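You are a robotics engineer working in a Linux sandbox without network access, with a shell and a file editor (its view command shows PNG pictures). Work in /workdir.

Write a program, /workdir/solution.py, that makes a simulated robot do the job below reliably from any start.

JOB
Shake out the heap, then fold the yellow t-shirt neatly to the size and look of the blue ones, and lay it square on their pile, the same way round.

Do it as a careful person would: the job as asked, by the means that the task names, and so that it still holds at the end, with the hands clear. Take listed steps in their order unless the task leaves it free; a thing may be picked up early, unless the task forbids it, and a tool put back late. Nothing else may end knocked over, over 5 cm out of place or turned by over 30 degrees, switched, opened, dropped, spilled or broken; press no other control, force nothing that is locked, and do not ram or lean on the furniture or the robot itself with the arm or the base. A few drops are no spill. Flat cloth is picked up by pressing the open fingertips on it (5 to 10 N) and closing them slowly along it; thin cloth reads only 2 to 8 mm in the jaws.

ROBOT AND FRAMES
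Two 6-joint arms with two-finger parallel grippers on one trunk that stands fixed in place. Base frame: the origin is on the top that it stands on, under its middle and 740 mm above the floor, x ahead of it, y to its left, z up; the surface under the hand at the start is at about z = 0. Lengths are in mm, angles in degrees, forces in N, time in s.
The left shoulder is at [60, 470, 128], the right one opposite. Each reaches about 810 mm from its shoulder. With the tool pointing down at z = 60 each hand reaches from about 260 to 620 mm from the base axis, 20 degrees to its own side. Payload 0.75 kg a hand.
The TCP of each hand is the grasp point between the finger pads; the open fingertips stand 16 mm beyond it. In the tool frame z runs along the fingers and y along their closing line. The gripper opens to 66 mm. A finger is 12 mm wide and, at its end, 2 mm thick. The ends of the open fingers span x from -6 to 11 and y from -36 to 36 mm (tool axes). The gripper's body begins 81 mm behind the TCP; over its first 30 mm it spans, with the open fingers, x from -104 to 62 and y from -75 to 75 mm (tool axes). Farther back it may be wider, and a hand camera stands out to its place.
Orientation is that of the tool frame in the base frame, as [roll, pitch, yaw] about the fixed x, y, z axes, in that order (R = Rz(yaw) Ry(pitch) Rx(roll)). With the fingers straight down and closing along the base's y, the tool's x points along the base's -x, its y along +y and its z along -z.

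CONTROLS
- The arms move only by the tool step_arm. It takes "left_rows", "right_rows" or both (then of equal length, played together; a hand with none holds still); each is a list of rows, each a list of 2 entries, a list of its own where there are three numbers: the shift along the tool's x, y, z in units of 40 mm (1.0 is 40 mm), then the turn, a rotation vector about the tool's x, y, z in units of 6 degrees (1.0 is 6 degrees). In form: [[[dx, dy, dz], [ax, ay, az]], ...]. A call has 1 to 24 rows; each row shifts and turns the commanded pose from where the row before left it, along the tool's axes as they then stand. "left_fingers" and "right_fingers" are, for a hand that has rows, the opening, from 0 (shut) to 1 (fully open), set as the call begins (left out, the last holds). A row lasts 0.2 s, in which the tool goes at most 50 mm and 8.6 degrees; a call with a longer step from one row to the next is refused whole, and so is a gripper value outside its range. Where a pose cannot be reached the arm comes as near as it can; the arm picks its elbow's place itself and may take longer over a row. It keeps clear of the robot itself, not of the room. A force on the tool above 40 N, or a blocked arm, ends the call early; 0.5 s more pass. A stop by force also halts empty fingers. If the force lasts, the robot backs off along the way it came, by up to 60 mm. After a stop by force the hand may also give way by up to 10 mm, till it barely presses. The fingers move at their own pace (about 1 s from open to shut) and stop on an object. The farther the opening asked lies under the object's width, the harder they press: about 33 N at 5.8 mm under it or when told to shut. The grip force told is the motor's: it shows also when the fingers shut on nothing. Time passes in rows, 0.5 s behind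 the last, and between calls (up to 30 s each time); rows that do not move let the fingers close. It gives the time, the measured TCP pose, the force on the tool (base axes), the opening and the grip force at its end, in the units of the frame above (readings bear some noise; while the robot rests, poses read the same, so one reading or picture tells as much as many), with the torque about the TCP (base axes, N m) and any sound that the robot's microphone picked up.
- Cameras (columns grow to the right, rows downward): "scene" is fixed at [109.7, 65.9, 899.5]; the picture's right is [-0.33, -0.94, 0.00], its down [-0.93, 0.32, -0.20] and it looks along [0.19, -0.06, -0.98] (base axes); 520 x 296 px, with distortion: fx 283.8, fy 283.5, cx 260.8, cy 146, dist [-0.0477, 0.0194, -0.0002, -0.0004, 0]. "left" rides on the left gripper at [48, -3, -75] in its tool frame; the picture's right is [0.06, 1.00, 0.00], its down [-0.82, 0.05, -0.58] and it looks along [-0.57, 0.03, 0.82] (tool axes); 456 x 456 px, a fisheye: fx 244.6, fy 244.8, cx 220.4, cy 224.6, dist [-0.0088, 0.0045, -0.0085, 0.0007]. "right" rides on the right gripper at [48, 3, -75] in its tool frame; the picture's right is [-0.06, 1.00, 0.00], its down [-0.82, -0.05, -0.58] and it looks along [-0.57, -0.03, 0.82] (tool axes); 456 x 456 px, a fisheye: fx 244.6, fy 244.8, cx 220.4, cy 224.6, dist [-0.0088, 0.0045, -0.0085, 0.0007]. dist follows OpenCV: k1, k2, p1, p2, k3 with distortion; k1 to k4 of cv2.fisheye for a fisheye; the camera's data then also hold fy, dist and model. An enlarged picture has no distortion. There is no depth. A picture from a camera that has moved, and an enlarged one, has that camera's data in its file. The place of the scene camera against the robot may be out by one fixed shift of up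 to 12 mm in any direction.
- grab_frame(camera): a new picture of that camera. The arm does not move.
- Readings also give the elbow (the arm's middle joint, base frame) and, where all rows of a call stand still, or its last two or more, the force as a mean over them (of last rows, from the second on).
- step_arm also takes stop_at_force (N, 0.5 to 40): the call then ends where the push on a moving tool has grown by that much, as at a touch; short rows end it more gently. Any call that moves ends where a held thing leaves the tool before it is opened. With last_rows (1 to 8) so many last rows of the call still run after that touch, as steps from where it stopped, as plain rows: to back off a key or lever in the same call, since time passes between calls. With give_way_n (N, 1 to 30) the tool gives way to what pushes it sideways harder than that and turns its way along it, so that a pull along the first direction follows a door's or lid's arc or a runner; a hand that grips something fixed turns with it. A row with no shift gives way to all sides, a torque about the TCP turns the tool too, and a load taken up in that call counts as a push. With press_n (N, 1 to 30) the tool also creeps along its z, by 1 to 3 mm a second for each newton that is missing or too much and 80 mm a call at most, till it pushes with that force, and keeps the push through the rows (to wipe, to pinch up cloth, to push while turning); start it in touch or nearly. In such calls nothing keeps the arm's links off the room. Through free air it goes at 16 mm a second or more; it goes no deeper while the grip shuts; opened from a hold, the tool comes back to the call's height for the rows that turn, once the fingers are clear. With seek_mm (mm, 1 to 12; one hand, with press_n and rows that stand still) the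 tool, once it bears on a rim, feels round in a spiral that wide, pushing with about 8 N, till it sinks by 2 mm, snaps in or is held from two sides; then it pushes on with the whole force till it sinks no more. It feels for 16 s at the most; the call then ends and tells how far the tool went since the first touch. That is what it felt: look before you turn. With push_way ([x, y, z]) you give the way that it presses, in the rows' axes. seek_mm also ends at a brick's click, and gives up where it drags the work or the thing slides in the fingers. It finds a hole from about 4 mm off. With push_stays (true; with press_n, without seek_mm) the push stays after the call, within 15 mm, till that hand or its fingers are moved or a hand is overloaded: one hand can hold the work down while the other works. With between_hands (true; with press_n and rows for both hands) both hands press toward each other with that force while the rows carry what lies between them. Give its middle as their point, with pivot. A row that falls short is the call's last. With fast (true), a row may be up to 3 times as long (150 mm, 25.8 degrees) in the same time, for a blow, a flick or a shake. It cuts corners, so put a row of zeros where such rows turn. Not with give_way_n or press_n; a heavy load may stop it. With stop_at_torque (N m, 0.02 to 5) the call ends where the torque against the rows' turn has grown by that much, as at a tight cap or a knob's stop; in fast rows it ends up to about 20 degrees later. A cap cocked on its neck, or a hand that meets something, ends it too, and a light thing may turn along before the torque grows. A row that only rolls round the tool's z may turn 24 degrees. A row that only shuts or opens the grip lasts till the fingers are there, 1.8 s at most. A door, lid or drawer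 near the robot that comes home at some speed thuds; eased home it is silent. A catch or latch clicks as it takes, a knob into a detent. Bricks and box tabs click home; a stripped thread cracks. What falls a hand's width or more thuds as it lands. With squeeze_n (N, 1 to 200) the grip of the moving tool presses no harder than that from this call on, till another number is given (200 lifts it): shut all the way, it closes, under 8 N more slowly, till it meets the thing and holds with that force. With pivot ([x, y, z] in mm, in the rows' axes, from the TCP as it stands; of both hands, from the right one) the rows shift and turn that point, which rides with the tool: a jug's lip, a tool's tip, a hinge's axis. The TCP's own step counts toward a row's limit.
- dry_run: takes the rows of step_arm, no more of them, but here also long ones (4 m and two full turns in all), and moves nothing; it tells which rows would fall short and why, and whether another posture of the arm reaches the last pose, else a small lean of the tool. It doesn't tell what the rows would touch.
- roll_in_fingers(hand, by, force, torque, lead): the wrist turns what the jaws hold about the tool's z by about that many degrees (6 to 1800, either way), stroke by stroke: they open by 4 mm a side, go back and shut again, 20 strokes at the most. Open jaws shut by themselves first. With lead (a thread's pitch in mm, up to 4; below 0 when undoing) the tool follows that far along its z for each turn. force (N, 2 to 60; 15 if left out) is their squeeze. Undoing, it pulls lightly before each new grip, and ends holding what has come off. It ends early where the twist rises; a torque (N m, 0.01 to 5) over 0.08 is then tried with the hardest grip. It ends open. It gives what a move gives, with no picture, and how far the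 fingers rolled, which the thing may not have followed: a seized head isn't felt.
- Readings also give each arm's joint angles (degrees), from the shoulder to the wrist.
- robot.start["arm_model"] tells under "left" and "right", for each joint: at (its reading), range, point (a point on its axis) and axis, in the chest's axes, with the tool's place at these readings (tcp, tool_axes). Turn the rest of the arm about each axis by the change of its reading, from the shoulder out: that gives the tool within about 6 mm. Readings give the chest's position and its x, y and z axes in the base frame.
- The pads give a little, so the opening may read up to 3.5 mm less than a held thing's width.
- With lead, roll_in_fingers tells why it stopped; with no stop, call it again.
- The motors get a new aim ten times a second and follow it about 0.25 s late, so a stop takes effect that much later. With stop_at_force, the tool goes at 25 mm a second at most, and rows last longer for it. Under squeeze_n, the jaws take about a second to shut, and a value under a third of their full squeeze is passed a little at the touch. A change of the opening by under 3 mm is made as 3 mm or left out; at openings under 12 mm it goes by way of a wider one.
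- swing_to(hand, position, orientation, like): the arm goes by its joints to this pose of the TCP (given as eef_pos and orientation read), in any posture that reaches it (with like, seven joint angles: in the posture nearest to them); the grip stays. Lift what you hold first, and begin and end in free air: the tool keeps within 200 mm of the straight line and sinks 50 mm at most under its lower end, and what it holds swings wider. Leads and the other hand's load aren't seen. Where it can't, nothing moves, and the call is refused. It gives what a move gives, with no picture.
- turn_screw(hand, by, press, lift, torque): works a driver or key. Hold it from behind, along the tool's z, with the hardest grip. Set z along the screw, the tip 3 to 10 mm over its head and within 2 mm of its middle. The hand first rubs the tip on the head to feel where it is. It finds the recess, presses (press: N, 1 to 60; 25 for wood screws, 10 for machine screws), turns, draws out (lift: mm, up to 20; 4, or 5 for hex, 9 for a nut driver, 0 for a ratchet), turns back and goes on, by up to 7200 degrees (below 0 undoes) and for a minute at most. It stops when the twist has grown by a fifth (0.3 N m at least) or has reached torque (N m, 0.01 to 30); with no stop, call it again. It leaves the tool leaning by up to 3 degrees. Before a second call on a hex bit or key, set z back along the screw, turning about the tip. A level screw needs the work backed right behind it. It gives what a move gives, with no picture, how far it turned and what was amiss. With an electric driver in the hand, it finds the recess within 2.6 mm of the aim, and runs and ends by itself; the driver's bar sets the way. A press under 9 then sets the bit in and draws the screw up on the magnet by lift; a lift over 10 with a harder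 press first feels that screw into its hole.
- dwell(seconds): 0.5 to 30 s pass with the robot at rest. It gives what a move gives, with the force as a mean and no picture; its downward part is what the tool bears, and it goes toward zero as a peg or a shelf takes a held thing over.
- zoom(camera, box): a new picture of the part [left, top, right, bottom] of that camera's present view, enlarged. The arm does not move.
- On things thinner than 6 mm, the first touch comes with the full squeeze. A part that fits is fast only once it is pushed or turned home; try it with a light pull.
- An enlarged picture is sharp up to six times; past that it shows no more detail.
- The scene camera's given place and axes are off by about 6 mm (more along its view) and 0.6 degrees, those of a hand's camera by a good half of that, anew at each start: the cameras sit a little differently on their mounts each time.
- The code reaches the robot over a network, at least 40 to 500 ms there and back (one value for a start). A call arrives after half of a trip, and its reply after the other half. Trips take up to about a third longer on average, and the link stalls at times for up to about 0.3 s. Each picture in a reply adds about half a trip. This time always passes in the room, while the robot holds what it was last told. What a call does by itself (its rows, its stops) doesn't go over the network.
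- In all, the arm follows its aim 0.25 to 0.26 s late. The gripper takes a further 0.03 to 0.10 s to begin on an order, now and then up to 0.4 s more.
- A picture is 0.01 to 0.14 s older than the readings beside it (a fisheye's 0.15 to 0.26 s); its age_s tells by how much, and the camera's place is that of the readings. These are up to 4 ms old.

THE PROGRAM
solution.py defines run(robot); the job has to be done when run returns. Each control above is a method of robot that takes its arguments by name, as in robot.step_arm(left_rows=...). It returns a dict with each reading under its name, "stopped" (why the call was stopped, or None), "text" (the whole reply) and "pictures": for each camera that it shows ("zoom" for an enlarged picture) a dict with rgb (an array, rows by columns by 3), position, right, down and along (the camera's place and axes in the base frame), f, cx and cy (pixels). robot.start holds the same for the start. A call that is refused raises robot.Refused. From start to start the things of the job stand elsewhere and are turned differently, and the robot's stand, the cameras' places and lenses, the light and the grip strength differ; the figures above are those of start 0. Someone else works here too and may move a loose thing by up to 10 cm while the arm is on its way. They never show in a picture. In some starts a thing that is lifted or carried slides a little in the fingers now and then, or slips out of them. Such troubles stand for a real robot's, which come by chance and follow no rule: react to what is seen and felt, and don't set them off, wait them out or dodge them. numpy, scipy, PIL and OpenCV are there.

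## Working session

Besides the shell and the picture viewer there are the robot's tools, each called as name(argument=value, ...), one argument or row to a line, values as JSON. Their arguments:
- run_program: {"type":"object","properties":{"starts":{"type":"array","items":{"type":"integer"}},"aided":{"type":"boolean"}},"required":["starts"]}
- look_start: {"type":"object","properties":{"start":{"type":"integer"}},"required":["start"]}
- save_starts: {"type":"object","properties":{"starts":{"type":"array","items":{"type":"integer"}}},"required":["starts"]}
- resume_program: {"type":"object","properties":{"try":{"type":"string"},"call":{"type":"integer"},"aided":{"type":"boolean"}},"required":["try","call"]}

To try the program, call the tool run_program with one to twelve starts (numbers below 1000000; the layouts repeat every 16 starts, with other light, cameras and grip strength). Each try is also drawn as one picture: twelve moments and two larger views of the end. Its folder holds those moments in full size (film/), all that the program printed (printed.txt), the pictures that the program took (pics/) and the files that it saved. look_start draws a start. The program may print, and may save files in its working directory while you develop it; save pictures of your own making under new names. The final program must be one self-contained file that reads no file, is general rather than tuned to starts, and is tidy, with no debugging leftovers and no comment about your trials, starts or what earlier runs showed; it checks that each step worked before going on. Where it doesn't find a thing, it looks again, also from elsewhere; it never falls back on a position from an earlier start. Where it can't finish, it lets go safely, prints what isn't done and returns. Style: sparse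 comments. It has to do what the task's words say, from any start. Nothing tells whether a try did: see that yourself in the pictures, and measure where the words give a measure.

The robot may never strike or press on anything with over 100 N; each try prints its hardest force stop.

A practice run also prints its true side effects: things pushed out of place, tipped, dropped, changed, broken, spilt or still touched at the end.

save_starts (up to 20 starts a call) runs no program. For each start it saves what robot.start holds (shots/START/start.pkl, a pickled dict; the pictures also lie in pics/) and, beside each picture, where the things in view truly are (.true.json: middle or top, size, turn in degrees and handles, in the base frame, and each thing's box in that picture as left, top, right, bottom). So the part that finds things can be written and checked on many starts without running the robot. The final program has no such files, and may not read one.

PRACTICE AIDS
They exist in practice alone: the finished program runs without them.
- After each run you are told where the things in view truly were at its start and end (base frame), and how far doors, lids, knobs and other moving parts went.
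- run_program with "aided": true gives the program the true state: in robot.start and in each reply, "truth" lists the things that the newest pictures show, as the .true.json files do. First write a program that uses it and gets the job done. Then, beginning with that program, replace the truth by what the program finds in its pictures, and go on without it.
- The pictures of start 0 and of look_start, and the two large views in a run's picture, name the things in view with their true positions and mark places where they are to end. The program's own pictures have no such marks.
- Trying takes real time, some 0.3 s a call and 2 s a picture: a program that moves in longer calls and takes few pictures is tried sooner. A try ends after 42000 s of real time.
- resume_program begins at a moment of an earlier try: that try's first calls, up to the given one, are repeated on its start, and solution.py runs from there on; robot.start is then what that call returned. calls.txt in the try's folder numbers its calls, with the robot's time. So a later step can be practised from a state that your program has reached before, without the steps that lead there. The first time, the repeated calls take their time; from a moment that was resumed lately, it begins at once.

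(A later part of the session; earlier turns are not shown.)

```bash
cd /workdir; cat src/f_fold.py src/g_stack.py src/h_job.py
```

```text
# ---------------------------------------------------------------- folding

# The strip tapers, so that its sides overlap at the hem and stay tucked in.
STRIP_WIDTHS = ((70, 192.0), (400, 145.0))
COLLAR_LINE = 190.0


class Folder(Opener):
    """Folds the face-down shirt into a packet."""

    def fold_far_side(self):
        """Turn the far sleeve and side onto the back; gives the outline that the strip should have."""
        arms, lie = self.arms, self.open_out()
        out, down = lie.across * lie.far, lie.down
        line = []
        for depth, width in STRIP_WIDTHS:
            middle = lie.place((0, depth))
            line.append(middle + out * np.clip(width - distance(middle, self.edge_along(middle, -out)), 56, 108))
        normal = along(heading(line[1] - line[0]) + 90)

        cuff, sleeve = 0.79 * down - 0.61 * out, 0.61 * down + 0.79 * out
        tip = self.inside(lie.place(SLEEVE_TIP * (lie.far, 1)), 0)
        places = {"left": self.edge_along(tip - 24 * sleeve + 20 * cuff, -cuff) + 2 * cuff,
                  "right": self.edge_along(lie.place((lie.far * 100, 420)), out) - 2 * out}
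        shifts = {"left": 14 * cuff, "right": -14 * out}
        self.pinch({h: (places[h], heading(shifts[h]) + 90) for h in HANDS}, 0.45, shifts=shifts)

        ways = {}
        for hand, slack in (("left", 20), ("right", 12)):
            start, across = arms.tip(hand)[:2], 2 * (places[hand] + shifts[hand] - line[0]) @ normal - slack
            end = places[hand] + shifts[hand] - normal * across
            ways[hand] = [(*start + (end - start) * k, 16 + 0.425 * across * z)
                          for k, z in ((0.1, 0.5), (0.35, 1), (0.62, 1), (0.87, 0.52), (1, 0))]
        arms.move(ways, {"left": arms.yaw["left"] - 104, "right": arms.yaw["right"]}, pace=36)
        self.release({"left": -25 * (0.79 * down + 0.61 * out), "right": -25 * out}, 0.35)
        arms.park()
        body = lie.parts()[0]
        return clip_polygon(body, (body - line[0]) @ normal)

    def fold_hem(self, outline):
        """Draw the strip into the right hand's reach and turn its hem up to the collar."""
        arms = self.arms
        self.look()
        strip = Band(self.complete([outline]), np.array([0.0, -1.0]))
        log("strip", round(strip.length()), [round(strip.width(t)) for t in (70, 220, 400)], round(strip.bulge(), 1), view=self.scene); self.robot.tell()
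        if strip.length() < 415 or strip.bulge() > 15 or any(abs(strip.width(d) + 5 - w) > 18 for d, w in STRIP_WIDTHS):
            raise Setback("the sides are not folded neatly")

        down = strip.way
        self.clamp({"right": self.edge_along(strip.middle(390), down)}, -down,
                   {"right": wrap(heading(down) + 90) + 180}, {"right": -12 * down}, 30, 0, 3)
        start = arms.tip("right")[:2]
        top = np.array([max(start[0], 275), start[1] + 62 - max(strip.middle(16)[1] - COLLAR_LINE, 20)])
        arms.move({"right": [(*start + (top - start) * k, z) for k, z in ((0.2, 60), (0.5, 120), (1, 180))]}, pace=30)

        points = self.look()
        chest = Band(points[points @ down < np.min(points @ down) + 220], down).middle(70)
        down = unit(top - chest)
        target = self.edge_along(chest, -down) + 20 * down
        log("dragged", target.round(), round(heading(down)), view=self.scene, marks=[target])
        arms.move({"right": [(*top + (target - top) * k, z)
                             for k, z in ((0.3, 175), (0.55, 150), (0.8, 95), (0.95, 48), (1, 22))]},
                  {"right": arms.yaw["right"] + wrap(heading(down) - heading(strip.way))}, leans=UPRIGHT, pace=30)
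        self.release({"right": -26 * down}, 0.4)
        arms.park()

    def packet(self):
        packet = Band(self.look(), np.array([0.0, -1.0]))
        log("half", round(packet.length()), [round(packet.width(t)) for t in (70, packet.length() - 40)], round(packet.bulge(), 1), round(heading(packet.way)), view=self.scene); self.robot.tell()
        if abs(packet.length() - 226) > 20 or not 150 < packet.width(packet.length() - 40) < 200:
            raise Setback("the hem is not folded up neatly")
        return packet


# ---------------------------------------------------------------- stacking

SPLAY = 27.0
PACKET_TOP = PILE_HEIGHT + 12


def reach_fault(pile, corners):
    """How far the pile is from where both hands reach over it, clear of the mast and of the packet's corners."""
    far, near = pile.place((95, 60)), pile.place((-105, 60))
    excess = (distance(far, SHOULDER["left"]) - 660, distance(near, SHOULDER["left"]) - 660,
              145 - (near + 98 * pile.side)[0], PILE_WIDTH / 2 + 50 - pile.locate(corners)[:, 1].min(),
              pile.middle[0] - 335, 2 * (abs(pile.angle - 5) - 15))
    return np.linalg.norm(np.maximum(excess, 0)) / 22


def place_fault(pile, home):
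    return np.linalg.norm([*pile.middle - home.middle, 2.2 * wrap(pile.angle - home.angle)]) / 27


class Stacker(Folder):
    """Slides the pile to where both hands reach it, lays the packet on it and slides it back."""

    home = pile = None

    def find_pile(self, covered=False):
        def fit(view):
            if covered:
                pile = fit_pile(view, view.blue() | view.yellow(), PILE_HEIGHT + 22, self.pile.angle + np.r_[-40, 0, 40])
            else:
                pile = fit_pile(view, view.blue(), PILE_HEIGHT, range(0, 360, 45))
            log("pile", pile.middle.round(), round(pile.angle), round(pile.fit, 3), round(pile.share_seen, 2), self.robot.blues(), view=view, marks=[pile.place(PILE_OUTLINE)])
            return pile

        pile = fit(self.scene_view(PILE_AREA, 34.0))
        for place in ((370, -380), (400, -250)):
            if pile.fit < 0.8 or pile.share_seen < 0.6:
                pile = fit(self.wide_view("right", place, PILE_AREA, 34.0))
        if pile.fit < 0.7:
            raise Setback("the pile of blue shirts is not in sight")
        self.pile = pile
        return pile

    def push_pile(self, pile, way, length, turn):
        """Slide the pile along an arc with the right hand's open fingertips against its lowest shirt."""
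        arms = self.arms
        touch = np.radians(turn) / length * 86 ** 2 * along(way - 90) - PUSH_REACH[way] * along(way)
        track = [pile.pushed(way, length * k, turn * k).place(touch) for k in np.linspace(0, 1, 7)]
        first, last = along(pile.angle + way), along(pile.angle + way + turn)
        start = track[0] - 38 * first
        yaw = free_yaw("right", track[3], heading(-first - last)) - turn / 2
        log("push", way, length, round(turn))
        arms.move({"right": [(*start, 140), (*start, 100)]}, {"right": yaw}, 1.0, leans={"right": first * 28})
        self.check_pile(pile)
        arms.move({"right": [(*start, 9), (*track[0] - 10 * first, 6)]}, pace=30)
        arms.move({"right": [(*place, 6) for place in track[1:]]}, {"right": yaw + turn}, leans={"right": last * 28},
                  pace=24)
        arms.move({"right": [(*track[-1] - 18 * last, 10), (*track[-1] - 34 * last, 140)]})
        arms.park()

    def check_pile(self, pile):
        view = self.scene_view(PILE_AREA, 34.0)
        if has_moved(ndimage.binary_dilation(pile.silhouette(view, PILE_HEIGHT), iterations=7), view.blue()):
            raise Miss("the pile has been moved")

    def shift_pile(self, fault, covered=False):
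        """Push the pile until its fault is small; gives its pose."""
        for _ in range(6):
            pile = self.find_pile(covered)
            if fault(pile) < 1:
                return pile
            first = self.home is None
            self.home = self.home or pile
            try:
                self.push_pile(pile, *pile.best_push(fault))
            except Setback as trouble:
                print("Pushing again:", trouble); log("SETBACK", trouble)
                if first and isinstance(trouble, Miss):
                    self.home = None
                self.let_go()
        raise Setback("the pile cannot be slid into place")

    def return_pile(self, covered):
        if self.home:
            self.shift_pile(lambda pile: place_fault(pile, self.home), covered)
            self.home = None

    def stack(self):
        """Turn the packet face up onto the pile; gives the pile's pose."""
        packet = self.packet()
        corners = packet.sides(packet.length() - 20) + 20 * packet.way
        pile = self.shift_pile(lambda p: reach_fault(p, corners))
        packet = self.packet()
        self.carry(packet, heading(-packet.way), 0, pile, (0, 0))
        return pile

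    def carry(self, packet, first, floor, pile, correction):
        """Lift the packet by the corners of its fold, facing one way at first, and draw it onto the pile."""
        arms, down, length = self.arms, packet.way, packet.length()
        middle, half = packet.middle(length - 40), packet.width(length - 40) / 2 - 20
        last = first + wrap(pile.angle - first)

        def splay(angle, tilt=0.0):
            return {h: along(angle - 90 * sign) * SPLAY - down * tilt for h, sign in SIDES.items()}

        def both(stations):
            return {h: [(*place + along(angle + 90) * sign * half, z) for place, angle, z in stations]
                    for h, sign in SIDES.items()}

        edges = {h: self.edge_along(way[0][:2], down) for h, way in both([(middle, first, 0)]).items()}
        self.clamp(edges, -down, dict.fromkeys(HANDS, first - 90), splay(first, 12), 32, floor, 8)
        snap(self, HANDS, "fold")
        held, hang = np.mean([arms.tip(h)[:2] for h in HANDS], axis=0), length - 22
        high, end = PILE_HEIGHT + hang + 26, np.array([length / 2 - 13, 0]) + correction
        arms.move(both([(held - down * k, first, z) for k, z in ((5, floor + 60), (25, floor + 0.7 * hang), (55, high))]),
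                  leans=splay(first), pace=36)
        start, above = held - down * 55, pile.place(end - (hang + 2, 0))
        arms.move(both([(start + (above - start) * k, first + (last - first) * k, high)
                        for k in np.linspace(0.2, 1, 5)]), dict.fromkeys(HANDS, last - 90),
                  leans=splay(last), pace=36, rest=3)
        self.check_hold(HANDS)
        self.check_pile(pile); self.robot.tell()
        arms.move(both([(pile.place(end - (hang * k, 0)), last, PILE_HEIGHT + 8 + hang * z)
                        for k, z in ((0.98, 0.97), (0.79, 0.92), (0.56, 0.78), (0.29, 0.52), (0.07, 0.2), (0, 0.03))]),
                  pace=26)
        self.release(dict.fromkeys(HANDS, 26 * pile.ahead), 0.45)
        arms.move({h: [arms.tip(h, True) + (-40, 90 * sign, 60)] for h, sign in SIDES.items()})
        arms.park()


# ---------------------------------------------------------------- the job

ROUNDS = 1


class Job(Stacker):
    def misfit(self, pile):
        """The largest distance of an edge of the laid shirt from the pile's, and how far anything sticks out."""
        shirt = Band(self.look(PACKET_TOP), pile.ahead)
        depths = pile.locate(shirt.points)[:, 0]
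        sides = np.array([pile.locate(shirt.sides(depth))[:, 1] for depth in (70, shirt.length() - 30)])
        errors = np.r_[(sides - np.array([-1, 1]) * (PILE_WIDTH / 2 - 3)).ravel(), depths.min() + 114, depths.max() - 112]
        log("laid", errors.round(), round(shirt.bulge(), 1), round(wrap(heading(shirt.way) - pile.angle), 1), self.robot.blues(), view=self.scene, marks=[pile.place(PILE_OUTLINE)]); self.robot.tell()
        return np.abs(errors).max(), shirt.bulge()

    def attempt(self):
        pile = self.find_pile()
        self.hem_line = np.clip(pile.place(PILE_OUTLINE)[:, 1].max() + 48, -170, -95)
        outline = self.persist(self.fold_far_side)
        self.persist(lambda: self.fold_hem(outline))
        pile = self.persist(self.stack)
        self.misfit(pile)
        self.return_pile(True)

    def do(self):
        self.arms.park()
        for _ in range(ROUNDS):
            try:
                return self.attempt()
            except Setback as trouble:
                print("Starting over:", trouble); log("SETBACK", trouble)
                self.let_go()
```

```bash
cd /workdir; cat dev/devlog.py dev/xc.py dev/x14.py; echo ------; cat dev/mock.py; echo -----; cat dev/reg.py; echo ----; cat dev/ends.py; echo; echo ---; cat dev/vs.py; echo ---; cat tmp/plan.py; ls runs; ls runs/030* | head -40
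```

```text
import os,time,pickle
_LOG=open('log.txt','a'); _N=[0]; _REC=[]
START=int(os.getcwd().split('start')[-1])
def log(*a,view=None,marks=()):
    if view is not None:
        _N[0]+=1; im=view.rgb[...,::-1].copy(); im[~view.seen]//=3; k=2 if im.shape[0]<200 else 1
        im=cv2.resize(im,None,fx=k,fy=k)
        for m in marks:
            q=((np.atleast_2d(m)[:,:2]-view.origin)/CELL*k)[:,::-1].round().astype(int)
            if len(q)==1: cv2.circle(im,tuple(q[0].tolist()),3,(255,0,0),-1)
            else: cv2.polylines(im,[q],True,(255,0,0),1)
        cv2.imwrite(f'v{_N[0]:02d}_{a[0]}.png',im[::-1,::-1]); a=(f'<v{_N[0]:02d}>',)+a
    _LOG.write(' '.join(str(x) for x in a)+'\n'); _LOG.flush()
class Spy:
    def __init__(s,robot):
        s.robot=robot; s.start=robot.start; s.Refused=robot.Refused; s.n=0; s.truth=robot.start.get('truth'); s.t0=time.time(); s.last=dict(robot.start)
    def __getattr__(s,name):
        f=getattr(s.robot,name)
        def call(**k):
            t=time.time(); r=f(**k); s.n+=1
            if r.get('truth'): s.truth=r['truth']
            if name=='step_arm':
                s.last=r; hs=[h for h in HANDS if h+'_rows' in k]
                o=f"  [{s.n} t={r['time_s']} +{time.time()-t:.0f}] {len(k[hs[0]+'_rows'])}r {'P' if 'press_n' in k else ''}{'F' if k.get('fast') else ''}"
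                for h in hs: o+=f" {h[0].upper()}{np.round(r[h+'_eef_pos']).astype(int)} F{np.round(r[h+'_force']).astype(int)} w{r[h+'_grip_width']} g{r.get(h+'_grip_force')}"
                log(o, r['stopped'] or '')
            elif r.get('pictures'):
                _REC.append(dict(n=s.n,name=name,k=k,pic=next(iter(r['pictures'].values())),truth=r.get('truth'),v=_N[0],read={a:b for a,b in s.last.items() if 'eef' in a or 'orient' in a}))
                pickle.dump(_REC,open('rec.pkl','wb'))
            return r
        return call
    def blues(s): return [(np.round(t['centre']).tolist(),t['yaw']-90) for t in s.truth or [] if 'blue' in t['name']]
    def yellow(s):
        return next((t for t in s.truth or [] if 'yellow' in t['name']),None)
    def tell(s):
        t=s.yellow()
        if t: log('    truth',{k:np.array(t[k]).astype(int if k!='lies_open' else float).tolist() for k in ('own_corners','neck','lies_open','top_z','corners') if k in t})
def snap(H,hands,tag):
    for h in hands:
        p=H.robot.grab_frame(camera=h)['pictures'][h]; _N[0]+=1; cv2.imwrite(f'v{_N[0]:02d}_grip_{tag}.png',p['rgb'][100:400,70:370,::-1])
MOCK='mock' in os.getcwd()
def begin(robot,offsets):
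    H=Job(Spy(robot))
    for h,o in zip(HANDS,offsets): H.arms.offset[h]=np.array(o,float)
    return H
def run(robot):
    Job(Spy(robot)).do()
------
import sys,pickle,json,numpy as np,importlib.util,os,time
from scipy.spatial.transform import Rotation as Rot
src=open('/workdir/dev/lib0.py').read().split('class Rig')[0]; exec(src)
class Mock:
    class Refused(Exception): pass
    def __init__(s,n=0):
        s.start=pickle.load(open(f'/workdir/shots/{n}/start.pkl','rb')); s.r={k:v for k,v in s.start.items() if k!='pictures'}
        s.truth=json.load(open(f'/workdir/shots/{n}/pics/000_scene.true.json'))['things']; s.start['truth']=s.truth; s.r['truth']=s.truth
        s.c={h:(np.array(s.r[h+'_eef_pos'],float),Rot.from_euler('xyz',s.r[h+'_orientation'],degrees=True)) for h in HANDS}; s.t=0; s.n=0
    def step_arm(s,**k):
        s.n+=1; assert s.n<900
        L={len(k[h+'_rows']) for h in HANDS if h+'_rows' in k}; assert len(L)==1 and 1<=min(L)<=24,L
        s.t+=0.7+0.2*min(L); m=3 if k.get('fast') else 1
        for h in HANDS:
            p,R=s.c[h]
            for i,(d,a) in enumerate(k.get(h+'_rows',[])):
                assert np.linalg.norm(d)*40<=50*m and np.linalg.norm(a)*6<=8.6*m,(d,a)
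                p=p+R.apply(d)*40; R=R*Rot.from_rotvec(np.array(a)*6,degrees=True); q=joints(h,p,R.as_matrix())
                if not(170<q['D']<600 and q['q2']<68 and -100<q['q6']<122 and abs(q['q7'])<172): print('MOCK unreachable',s.n,h,i,p.round(),{a:round(b) for a,b in q.items()})
            if 'press_n' in k and h+'_rows' in k and p[2]<45: p=np.array([p[0],p[1],16.])
            s.c[h]=(p,R); s.r[h+'_eef_pos']=p.tolist(); s.r[h+'_orientation']=R.as_euler('xyz',degrees=True).tolist()
            s.r[h+'_force']=[0,0,11 if 'press_n' in k else 0]
            if h+'_fingers' in k: s.r[h+'_grip_width']=max(3.5,66*k[h+'_fingers'])
        s.r['time_s']=round(s.t,1)
        return dict(s.r,stopped=None,text='')
    def dwell(s,seconds): return dict(s.r,stopped=None,text='')
    def grab_frame(s,camera):
        if camera=='scene' and os.environ.get('SCENE'):
            run,k=os.environ['SCENE'].split(':'); r=[r for r in pickle.load(open(run+'/rec.pkl','rb')) if r['n']==int(k)][0]; return dict(pictures={camera:r['pic']},truth=r['truth'],stopped=None)
        return dict(pictures={camera:s.start['pictures'][camera]},truth=s.truth,stopped=None)
    def zoom(s,camera,box):
        if SEQ:
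            import glob
            run,st,v=(SEQ.pop(0) if len(SEQ)>1 else SEQ[0]).split(':'); R=pickle.load(open(glob.glob('/workdir/runs/%03d_start%s'%(int(run),st))[0]+'/rec.pkl','rb'))
            r=[r for r in R if r['v']==int(v)-1 and r['name']=='zoom'][-1]; return dict(pictures={'zoom':r['pic']},truth=r['truth'],stopped=None)
        return dict(pictures={'zoom':s.start['pictures'][camera]},truth=s.truth,stopped=None)
SEQ=sys.argv[2:]
if __name__=='__main__':
    n=int(sys.argv[1]) if len(sys.argv)>1 else 0
    d=f'/workdir/tmp/mock_start{n}'; os.makedirs(d,exist_ok=True); os.chdir(d); open('log.txt','w')
    sp=importlib.util.spec_from_file_location('sol','/workdir/solution.py'); M=importlib.util.module_from_spec(sp); sp.loader.exec_module(M)
    M.register=lambda *a:(np.zeros(2),1.0)
    if hasattr(M,'Stacker'):
        T=[t for t in json.load(open(f'/workdir/shots/{n}/pics/000_scene.true.json'))['things'] if 'blue' in t['name']]; T=max(T,key=lambda t:t['centre'][2]); P=[M.Pile(*T['centre'][:2],T['yaw']-90)]
        def fp(s,covered=False): s.pile=P[0]; return P[0]
        pp=M.Stacker.push_pile
        def push(s,pile,*a): pp(s,pile,*a); P[0]=pile.pushed(*a)
        M.Stacker.find_pile=fp; M.Stacker.push_pile=push; M.Stacker.check_pile=lambda *a:0
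    r=Mock(n); t=time.time(); M.run(r); print('mock done',r.n,'calls',round(r.t),'s; cpu',round(time.time()-t,1))
-----
import sys,pickle,glob,re,os
src=''.join(open(f'/workdir/src/{f}').read() for f in sorted(os.listdir('/workdir/src')) if f.endswith('.py'))
def log(*a,**k): pass
exec(src)
PRIOR=float(sys.argv[2]); ims=[]; want=set(sys.argv[3:]); f=lambda s:np.array(s.split(),float); rows=[]
for d in sorted(glob.glob('/workdir/runs/%03d_*'%int(sys.argv[1])),key=lambda d:int(d.split('start')[-1])):
    R=pickle.load(open(d+'/rec.pkl','rb')); st=d.split('start')[-1]; out=[]
    for l in open(d+'/log.txt'):
        m=re.match(r'<v(\d+)> (lie|strip|half|rope)',l)
        if m:
            S=TopView([x for x in R if x['v']==int(m.group(1))-1][-1]['pic']); C=S.yellow(); tag=m.group(2)
        m=re.match(r'<v(\d+)> sight (\w+) \[(.*?)\] \[(.*?)\] ([\d.]+) \[(.*?)\]',l)
        if not m: continue
        v=int(m.group(1)); hand,place,shift,off=m.group(2),f(m.group(3)),f(m.group(4)),f(m.group(6))
        r=[x for x in R if x['v']==v-1 and x['name']=='grab_frame'][-1]; p=dict(r['pic']); p['position']=np.array(p['position'])-off
        tcp=np.array(r['read'][hand+'_eef_pos'])-off; turn=Rotation.from_euler('xyz',r['read'][hand+'_orientation'],degrees=True)
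        V=view_past_fingers(p,tcp,turn,around(place,130),12 if tag=='half' else 4); sh,ag,tn=register(V,S,C,place)
        out.append(f"{hand[0]}{v}:{(off[:2]-sh).round().astype(int).tolist()}t{tn} {ag:.2f}({float(m.group(5)):.2f})".replace(', ',','))
        if f'{st}:{v}' in want:
            axes=np.array([along(tn),along(tn+90)]); M=S.at(C,place+sh+(V.places-place)@axes)>.5; im=V.rgb[...,::-1].copy(); im[~V.seen]//=2; im[M&~ndimage.binary_erosion(M,border_value=1)]=(255,0,0)
            im=cv2.resize(im[::-1,::-1],(330,330)); cv2.putText(im,f'{st}:{v} {sh.round()} {tn} {ag:.2f}',(3,14),0,.45,(0,0,255),1,cv2.LINE_AA); ims.append(im)
    for h in 'lr': print(st,' '.join(o for o in out if o[0]==h))
if ims:
    n=min(6,len(ims))
    while len(ims)%n: ims.append(ims[0]*0)
    cv2.imwrite('/workdir/tmp/m.png',np.vstack([np.hstack(ims[i:i+n]) for i in range(0,len(ims),n)]))
----
import pickle,numpy as np,sys,glob
for f in ('a_head',): exec(open(f'/workdir/src/{f}.py').read())
for d in sorted(glob.glob('/workdir/runs/%03d_*'%int(sys.argv[1])),key=lambda d:int(d.split('start')[-1])):
    R=pickle.load(open(d+'/rec.pkl','rb')); T=R[-1]['truth']
    if not T: continue
    Y=[t for t in T if 'yellow' in t['name']]; B=sorted([t for t in T if 'blue' in t['name']],key=lambda t:-t['centre'][2])
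    if not Y or not B or Y[0]['centre'][2]<40: continue
    Y=Y[0]; B=B[0]; M=np.array([along(B['yaw']-90),along(B['yaw'])]); loc=lambda p:(np.array(p)[...,:2]-B['centre'][:2])@M.T
    C=loc(Y['corners']); C=C[np.argsort((np.degrees(np.arctan2(C[:,1],C[:,0])))%360)]
    print(d.split('start')[-1].rjust(3),'ctr',loc(Y['centre']).round().astype(int),'neck',loc(Y['neck']).round().astype(int),'FL,BL,BR,FR',C.round().astype(int).tolist(),'top',Y['top_z'],Y['centre'][2],Y['lies_open'],'hem',loc(Y['own_corners'])[:2].round().astype(int).tolist(),'slv',loc(Y['own_corners'])[2:].round().astype(int).tolist())

---
import sys,glob,cv2,numpy as np,os,re
# usage: vs.py run [starts|all] [regex] [height]
run=sys.argv[1]
if run=='last': run=sorted(glob.glob('/workdir/runs/*'))[-1].split('/')[-1][:3]
ds=sorted(glob.glob('/workdir/runs/%03d_*'%int(run)),key=lambda d:int(d.split('start')[-1]))
if len(sys.argv)>2 and sys.argv[2]!='all': ds=[d for d in ds if d.split('start')[-1] in sys.argv[2].split(',')]
pat=sys.argv[3] if len(sys.argv)>3 else '.'; h=int(sys.argv[4]) if len(sys.argv)>4 else 260
sl=sys.argv[5] if len(sys.argv)>5 else ':'
W=1990; rows=[]; row=[]; w=0
for d in ds:
    fs=[f for f in sorted(glob.glob(d+'/v[0-9]*.png')) if re.search(pat,os.path.basename(f))]; fs=eval('fs[%s]'%sl)
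    for f in fs:
        im=cv2.imread(f)
        if im.shape[:2]==(340,440): im=im[15:315,25:395]
        im=cv2.resize(im,(int(im.shape[1]*h/im.shape[0]),h),interpolation=cv2.INTER_AREA)
        cv2.putText(im,d.split('start')[-1]+' '+os.path.basename(f)[1:-4],(3,13),0,0.45,(0,0,255),1,cv2.LINE_AA)
        if w+im.shape[1]>W: rows.append(row); row=[]; w=0
        row.append(im); w+=im.shape[1]
    if len(sys.argv)>6 and row: rows.append(row); row=[]; w=0
if row: rows.append(row)
rows=[np.hstack(r) for r in rows]; W=max(r.shape[1] for r in rows)
im=np.vstack([np.pad(r,((0,2),(0,W-r.shape[1]),(0,0))) for r in rows]); cv2.imwrite('/workdir/tmp/m.png',im); print(im.shape)
---
import pickle,sys,os
src=''.join(open(f'/workdir/src/{f}').read() for f in sorted(os.listdir('/workdir/src')) if f.endswith('.py'))
def log(*a,**k): pass
exec(src)
ims=[]
for name,pic,v,fit,T in pickle.load(open('tmp/lies.pkl','rb')):
    H=Job.__new__(Job); H.scene=V=TopView(pic); H.cloth=V.yellow(); L=Lie(*v); L.fit=fit
    if fit>.85: H.complete(L.parts())
    flat=fit>.935 and H.far_side_is_flat(L); up=H.shows_print(L); marks=[]
    grips=H.side_grips(L) if fit>.78 else None
    if flat and not up and np.abs(L.beyond_fold(FOLD_LINE*(-L.far,1))).max()<17: what='DONE'
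    elif flat and up:
        what='FOLD'; top,hem=L.place(FOLD_LINE*(L.far,1)); marks=[H.edge_along(top+25*L.down,-L.down)+17*L.down,H.edge_along(hem-25*L.down,L.down)-14*L.down]
    elif grips: what='SIDE'; marks=list(grips.values())
    else:
        sl=[H.find(L,MID_SLEEVE,s) for s in (1,-1)] if fit>.78 else []; sl=[p for p in sl if p is not None and can_reach('left',p)]
        what='TRAILs' if sl else 'TRAILp'; marks=[max(sl,key=lambda p:p[0]) if sl else H.protrusion()]
    im=V.rgb[...,::-1].copy()
    for p in L.parts(): cv2.polylines(im,[((p-V.origin)/CELL)[:,::-1].round().astype(int)],True,(255,0,0),1)
    for m,c in zip(marks,((0,0,255),(0,140,0))): cv2.circle(im,tuple(((m-V.origin)/CELL)[::-1].round().astype(int).tolist()),7,c,-1)
    im=cv2.resize(im[::-1,::-1][10:290,10:380],None,fx=.535,fy=.535,interpolation=cv2.INTER_AREA); cv2.putText(im,f'{name[1:]} {fit:.2f} {what}',(3,13),0,.42,(0,0,255),1); ims.append(im)
while len(ims)%10: ims.append(ims[0]*0)
cv2.imwrite('tmp/m.png',np.vstack([np.hstack(ims[i:i+10]) for i in range(0,len(ims),10)]))
002_start1
003_start0
004_start0
005_start0
006_start0
006_start1
006_start10
006_start11
006_start2
006_start3
006_start4
006_start5
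006_start6
006_start7
006_start8
006_start9
007_start0
007_start1
007_start14
007_start2
007_start3
007_start6
008_start7
009_start7
011_start7
012_start0
013_start12
014_start0
014_start10
014_start12
014_start13
014_start15
014_start2
014_start3
014_start4
014_start5
014_start7
014_start8
014_start9
015_start12
016_start12
017_start0
018_start12
019_start12
020_start12
021_start12
022_start12
023_start12
024_start12
025_start12
026_start12
027_start12
028_start12
029_start12
030_start0
030_start1
030_start10
030_start11
030_start2
030_start3
030_start4
030_start5
030_start6
030_start7
030_start8
030_start9
runs/030_start0:
calls.txt
film
film.png
log.txt
pics
printed.txt
rec.pkl
solution.py
v01_pile.png
v02_lie.png
v03_sight.png
v04_rope.png
v05_sight.png
v06_lie.png
v07_lay.png
v08_sight.png
v09_sight.png
v10_lie.png
v11_lay.png
v12_sight.png
v13_sight.png
v14_lie.png
v15_sight.png
v16_sight.png
v17_strip.png
v18_sight.png
v19_dragged.png
v20_half.png
v21_pile.png
v22_pile.png
v23_half.png
v24_sight.png
v25_sight.png
v26_grip_fold.png
v27_grip_fold.png
v28_laid.png
v29_pile.png
v30_pile.png
```

View /workdir/start0/pics/000_scene.png

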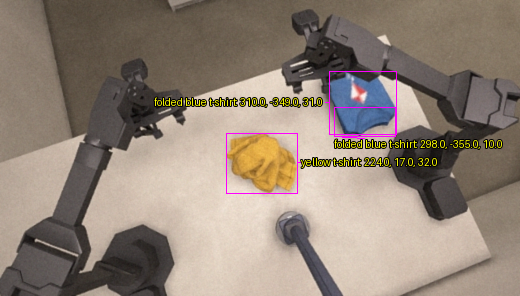

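```bash
cd /workdir; python3 dev/vs.py 30 all 'strip|half|laid' 200; python3 dev/ends.py 30; cat runs/030_start0/log.txt | cut -c1-220 | tail -90
```

```text
(1414, 1911, 3)
  0 ctr [26 -2] neck [-81   1] FL,BL,BR,FR [[123, 73], [-74, 89], [-76, -93], [112, -71]] top 83.0 58.0 0.25 hem [[-73, -28], [-56, 11]] slv [[-28, -54], [-11, 33]]
  2 ctr [22  4] neck [-96  25] FL,BL,BR,FR [[121, 75], [-86, 103], [-94, -77], [102, -67]] top 83.0 59.0 0.27 hem [[-62, -6], [-36, 1]] slv [[-43, -43], [-27, 34]]
  4 ctr [15 -6] neck [-92 -12] FL,BL,BR,FR [[122, 69], [-76, 97], [-74, -113], [111, -78]] top 80.0 58.0 0.28 hem [[-73, -76], [-76, 38]] slv [[-65, -13], [-41, 15]]
  6 ctr [29 -2] neck [-94  11] FL,BL,BR,FR [[125, 70], [-84, 85], [-93, -77], [112, -66]] top 85.0 60.0 0.24 hem [[-53, -18], [-18, -6]] slv [[-48, -59], [10, 10]]
  7 ctr [18  7] neck [-101    8] FL,BL,BR,FR [[115, 78], [-91, 96], [-87, -94], [123, -43]] top 83.0 57.0 0.28 hem [[-69, -48], [-42, 30]] slv [[-49, -9], [-49, 35]]
  8 ctr [ 13 -12] neck [-111  -56] FL,BL,BR,FR [[92, 74], [-107, 89], [-102, -96], [106, -89]] top 93.0 56.0 0.3 hem [[-40, -56], [-60, 45]] slv [[-99, -19], [-4, 6]]
  9 ctr [29  4] neck [-104   -5] FL,BL,BR,FR [[119, 91], [-117, 50], [-91, -99], [114, -69]] top 85.0 59.0 0.29 hem [[-28, -44], [2, 54]] slv [[-42, -20], [-2, 18]]
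 10 ctr [3 2] neck [-101   -4] FL,BL,BR,FR [[99, 72], [-91, 98], [-77, -108], [113, -61]] top 90.0 58.0 0.28 hem [[-78, -71], [-101, 62]] slv [[-93, 18], [-45, 16]]
 11 ctr [34  3] neck [-89   2] FL,BL,BR,FR [[126, 71], [-79, 90], [-64, -93], [120, -79]] top 87.0 59.0 0.27 hem [[-48, -14], [-33, 42]] slv [[-42, -39], [-1, 45]]
    truth {'own_corners': [[81, -147, 7], [159, 15, 1], [156, 315, 11], [426, -65, 8]], 'neck': [374, 193, 2], 'lies_open': 0.69, 'top_z': 27, 'corners': [[356, 247, 2], [146, 330, 8], [81, -147, 7], [423, -76, 8]]}
<v07> lay {'left': array([423.09137692,  42.23975411]), 'right': array([ 102.48769432, -127.2704703 ])} 363
  [29 t=64.4 +3] 13r  L[438  51  45] F[1 0 3] w39.2 g0.1 R[ 107 -123   49] F[1 1 3] w39.2 g0.0 
<v08> sight left [423.  42.] [ 8. -2.] 0.988 [-2.  -4.   1.4]
<v09> sight right [ 102. -127.] [ 2. -2.] 0.993 [-12.   -4.    2.3]
  [32 t=66.0 +9] 2r  L[414  42  15] F[ 7 -7  5] w39.2 g0.1 R[  88 -129   24] F[0 2 3] w39.2 g0.1 
  [33 t=67.5 +32] 4r P L[414  41  15] F[ 4 -5  7] w39.2 g0.0 R[  88 -127   17] F[1 0 9] w38.9 g0.2 
  [34 t=69.8 +59] 5r P L[414  41  15] F[1 0 9] w2.2 g32.4 R[  87 -125   17] F[ 1  3 10] w2.8 g33.6 
  [35 t=73.9 +90] 16r  L[472 187 421] F[ 8 -5  8] w2.2 g33.4 R[ 474 -171  429] F[4 4 2] w2.8 g32.8 
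  [36 t=76.7 +56] 9r F L[468 192 428] F[-7  4 -8] w2.2 g32.8 R[ 470 -174  440] F[ -8  -5 -10] w2.8 g33.1 
  [37 t=81.2 +78] 19r  L[122 186  23] F[ 1 -5  0] w2.2 g32.7 R[ 104 -177   23] F[ 0  6 -2] w2.5 g33.3 
  [38 t=82.9 +24] 2r  L[122 187  23] F[ 1 -3 -1] w23.0 g0.0 R[ 103 -176   23] F[-1  1  0] w23.5 g0.1 
  [39 t=84.2 +21] 3r  L[ 93 190  65] F[ 1  1 -4] w23.0 g0.0 R[  75 -180   65] F[ 0  0 -4] w23.5 g0.0 
  [40 t=87.9 +12] 15r  L[254 496 179] F[-4  0 -2] w23.0 g0.0 R[ 253 -501  225] F[-3  1 -4] w23.5 g0.0 
<v10> lie [245.  35. 268.  -2. 130.] 0.954 True True
    truth {'own_corners': [[83, -188, 12], [375, -191, 2], [473, 134, 4], [199, 157, 13]], 'neck': [234, 234, 2], 'lies_open': 0.87, 'top_z': 24, 'corners': [[479, 140, 3], [97, 205, 6], [74, -182, 6], [375, -191, 2]]}
<v11> lay {'left': array([347.53066736, 212.2624026 ]), 'right': array([ 307.94051229, -173.6528985 ])} 388
  [42 t=91.7 +2] 11r  L[334 189  49] F[2 0 3] w40.0 g0.0 R[ 296 -161   48] F[1 2 2] w39.5 g0.1 
<v12> sight left [348. 212.] [ 0. -2.] 0.927 [-10.   -2.    0.2]
<v13> sight right [ 308. -174.] [-2.  2.] 0.968 [-14.   -2.    1.6]
  [45 t=93.4 +4] 2r  L[336 211  24] F[ 0 -1  2] w40.0 g0.0 R[ 294 -176   24] F[0 2 3] w39.5 g0.0 
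  [46 t=94.9 +25] 4r P L[337 209  17] F[-1  0  8] w39.8 g0.1 R[ 295 -174   18] F[-2 -1 13] w39.5 g0.1 
  [47 t=101.4 +183] 5r P L[338 209  17] F[ 2 -2  9] w3.4 g12.4 R[ 295 -176   18] F[1 0 8] w3.1 g32.8 
  [48 t=104.9 +68] 13r  L[477 214 438] F[ 5 -4  4] w3.4 g11.6 R[ 475 -175  414] F[ 9  7 10] w3.1 g33.3 
  [49 t=109.4 +88] 19r  L[139 215  24] F[ 2 -5 -1] w3.4 g11.8 R[ 165 -176   23] F[ 3  5 -1] w3.1 g33.0 
  [50 t=111.1 +31] 2r  L[138 216  24] F[ 2 -4 -1] w23.2 g0.1 R[ 165 -176   23] F[-1  0  0] w23.0 g0.1 
  [51 t=112.4 +21] 3r  L[110 220  66] F[ 1  1 -3] w23.2 g0.0 R[ 136 -181   64] F[ 0  0 -5] w23.0 g0.1 
  [52 t=115.0 +2] 9r  L[255 500 182] F[-2 -1 -3] w23.2 g0.1 R[ 256 -503  222] F[-4  0 -2] w23.0 g0.0 
<v14> lie [224.  33. 271.   3.  81.] 0.974 True False
    truth {'own_corners': [[364, -191, 2], [230, -175, 6], [272, 166, 8], [450, 148, 2]], 'neck': [211, 237, 2], 'lies_open': 0.73, 'top_z': 23, 'corners': [[375, -189, 6], [450, 148, 2], [121, 230, 7], [143, -188, 7]]}
  [54 t=118.7 +2] 11r  L[454 153  45] F[ 1 -1  3] w29.4 g0.0 R[ 371 -150   48] F[1 2 3] w30.2 g0.0 
<v15> sight left [448. 161.] [0. 0.] 0.968 [-10.    0.    0.5]
<v16> sight right [ 384. -163.] [2. 4.] 0.99 [-12.   -4.    1.9]
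  [57 t=120.4 +8] 2r  L[438 163  15] F[ 6 -5  2] w29.4 g0.0 R[ 367 -168   21] F[1 2 2] w30.2 g0.1 
  [58 t=121.9 +27] 4r P L[438 163  15] F[2 0 9] w29.4 g0.1 R[ 369 -166   18] F[-1  0 11] w30.2 g0.6 
  [59 t=123.6 +36] 5r P L[431 154  16] F[-4  4  3] w1.7 g33.0 R[ 359 -169   18] F[6 5 6] w2.5 g33.4 
  [60 t=126.9 +60] 13r  L[209 161  32] F[1 0 3] w1.1 g32.9 R[ 222 -162   35] F[2 1 3] w2.2 g33.5 
  [61 t=132.8 +105] 2r  L[208 162  31] F[0 0 3] w23.0 g0.1 R[ 222 -163   34] F[1 1 2] w23.2 g0.1 
  [62 t=134.1 +23] 3r  L[186 191  70] F[ 1  0 -4] w23.0 g0.0 R[ 188 -170   72] F[ 0  0 -3] w23.2 g0.0 
  [63 t=137.6 +6] 14r  L[255 495 180] F[-4  0 -2] w23.0 g0.0 R[ 250 -504  224] F[-2  0 -4] w23.2 g0.2 
<v17> strip 439 [182, 165, 142] 2.2
    truth {'own_corners': [[213, -181, 16], [236, -176, 6], [275, 163, 7], [198, 150, 8]], 'neck': [215, 234, 2], 'lies_open': 0.47, 'top_z': 31, 'corners': [[291, -190, 6], [307, 223, 9], [125, 227, 7], [152, -190, 7]]}
  [65 t=142.6 +3] 20r  R[ 195 -190   56] F[0 0 3] w44.2 g0.1 
<v18> sight right [ 234. -177.] [-2. -4.] 0.987 [-14.   -8.    1.8]
  [67 t=144.0 +4] 2r  R[ 218 -188   26] F[-2 -3  2] w44.2 g0.0 
  [68 t=145.5 +23] 4r P R[ 219 -186   22] F[-2 -2  1] w44.2 g0.1 
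  [69 t=146.7 +19] 3r P R[ 219 -185   20] F[-3 -5 11] w44.8 g1.5 
  [70 t=148.4 +31] 5r P R[ 221 -165   21] F[-1 -6  4] w5.0 g32.7 
  [71 t=150.5 +38] 7r  R[ 259 -145  190] F[-3 -3 -3] w5.0 g32.7 
<v19> dragged [224. 157.] -80
  [73 t=153.9 +60] 12r  R[211 146  32] F[ -4 -14   1] w5.0 g32.6 
  [74 t=160.2 +133] 2r  R[211 146  32] F[0 0 1] w26.9 g0.1 
  [75 t=161.5 +28] 3r  R[205 178  60] F[ 4 13  0] w26.9 g0.1 
  [76 t=166.6 +13] 22r  R[ 255 -500  222] F[-3  0 -4] w26.9 g0.1 
<v20> half 217 [182, 165] 2.1 -79
    truth {'own_corners': [[210, 184, 5], [231, 172, 12], [283, 114, 7], [209, 87, 8]], 'neck': [211, 171, 2], 'lies_open': 0.25, 'top_z': 47, 'corners': [[327, -2, 11], [304, 178, 7], [125, 151, 7], [169, -42, 11]]}
<v21> pile [ 321. -349.] 5 0.94 1.0 [([310.0, -349.0, 31.0], 3.0), ([298.0, -355.0, 10.0], 1.0)]
push 90 162 9
  [79 t=171.1 +2] 15r  R[ 328 -485  115] F[ 1 -1  2] w65.8 g0.0 
  [81 t=172.8 +1] 4r  R[ 326 -459   20] F[ 2 -1  2] w65.8 g0.0 
  [82 t=175.3 +5] 8r  R[ 309 -288   19] F[-5 -3  0] w65.8 g0.0 
  [83 t=176.8 +2] 4r  R[ 318 -318  146] F[ 0  1 -4] w65.8 g0.1 
  [84 t=180.3 +2] 14r  R[ 256 -500  220] F[-1  1 -3] w65.8 g0.0 
<v22> pile [ 294. -180.] 12 0.951 1.0 [([282.0, -180.0, 31.0], 12.0), ([271.0, -191.0, 10.0], 9.0)]
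<v23> half 217 [182, 165] 2.2 -79
    truth {'own_corners': [[210, 184, 5], [231, 172, 12], [283, 114, 7], [209, 87, 8]], 'neck': [211, 171, 2], 'lies_open': 0.25, 'top_z': 47, 'corners': [[327, -2, 11], [304, 178, 7], [125, 151, 7], [169, -42, 11]]}
  [87 t=184.4 +2] 14r  L[200 -33  54] F[0 2 2] w45.9 g0.1 R[330   1  52] F[-8 -8  1] w45.9 g0.2 
<v24> sight left [198. -31.] [-4. 10.] 0.981 [-10.    0.   -0.4]
<v25> sight right [319.   1.] [ 0. -2.] 0.998 [-12.   -4.    1.8]
  [90 t=186.2 +13] 2r  L[185 -44  28] F[-1 12  7] w44.8 g0.0 R[319  -4  18] F[9 9 3] w45.9 g0.6 
  [91 t=187.7 +28] 4r P L[185 -44  28] F[-1 16  5] w45.1 g0.1 R[319  -4  19] F[8 7 7] w46.2 g0.7 
  [92 t=189.4 +41] 5r P L[181 -26  26] F[  2 -11   6] w5.0 g33.2 R[312  19  20] F[ -7 -12   5] w6.2 g32.9 
  [95 t=192.4 +60] 8r  L[169  36 263] F[ 0 -1 -4] w5.0 g33.0 R[293  64 255] F[ 2  3 -2] w5.9 g32.6 
  [96 t=196.5 +86] 17r  L[ 172 -137  272] F[-2  7 -3] w4.8 g32.8 R[ 193 -268  275] F[3 2 3] w5.6 g33.0 
    truth {'own_corners': [[195, -222, 69], [203, -197, 77], [178, -252, 130], [176, -170, 126]], 'neck': [162, -202, 66], 'lies_open': 0.08, 'top_z': 284, 'corners': [[239, -249, 91], [234, -135, 93], [156, -129, 218], 
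  [98 t=199.8 +68] 12r  L[ 362 -101   69] F[-1  0  3] w4.8 g33.3 R[ 380 -228   69] F[-6 -2  5] w5.6 g32.6 
  [99 t=202.2 +52] 2r  L[ 363 -101   69] F[-1 -1  3] w29.7 g0.1 R[ 380 -227   69] F[0 0 1] w29.4 g0.1 
  [100 t=203.6 +24] 3r  L[393 -90  91] F[ 5 -8 -1] w29.7 g0.1 R[ 414 -220  104] F[ 0  1 -3] w29.7 g0.1 
  [101 t=204.9 +2] 3r  L[358  -5 163] F[ 6 -7  1] w29.7 g0.0 R[ 382 -310  171] F[6 2 0] w29.7 g0.0 
  [102 t=208.4 +2] 14r  L[260 491 181] F[4 0 1] w29.7 g0.1 R[ 257 -499  223] F[4 0 3] w29.7 g0.1 
<v28> laid [  5.  -7.  17. -12.  20.  20.] 3.6 1.1 [([282.0, -180.0, 31.0], 12.0), ([271.0, -191.0, 10.0], 9.0)]
    truth {'own_corners': [[218, -223, 46], [226, -181, 44], [267, -238, 73], [265, -150, 72]], 'neck': [204, -196, 43], 'lies_open': 0.25, 'top_z': 83, 'corners': [[407, -225, 61], [389, -84, 62], [191, -109, 49], [229,
<v29> pile [ 305. -176.] 17 0.851 1.0 [([282.0, -180.0, 31.0], 12.0), ([271.0, -191.0, 10.0], 9.0)]
push 270 174 -14
  [105 t=212.1 +2] 11r  R[259 -42 112] F[-3 -9  0] w65.5 g0.0 
  [107 t=213.9 +1] 4r  R[260 -58  16] F[ 1 13  4] w65.5 g0.1 
  [108 t=216.2 +28] 8r  R[ 324 -243   16] F[4 6 1] w65.5 g0.1 
  [109 t=217.7 +11] 4r  R[ 323 -215  143] F[ 0  0 -3] w65.5 g0.1 
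  [110 t=220.3 +2] 9r  R[ 253 -499  218] F[ 0  1 -2] w65.5 g0.2 
<v30> pile [ 334. -346.] 5 0.878 1.0 [([307.0, -348.0, 31.0], 4.0), ([294.0, -353.0, 10.0], 2.0)]
```

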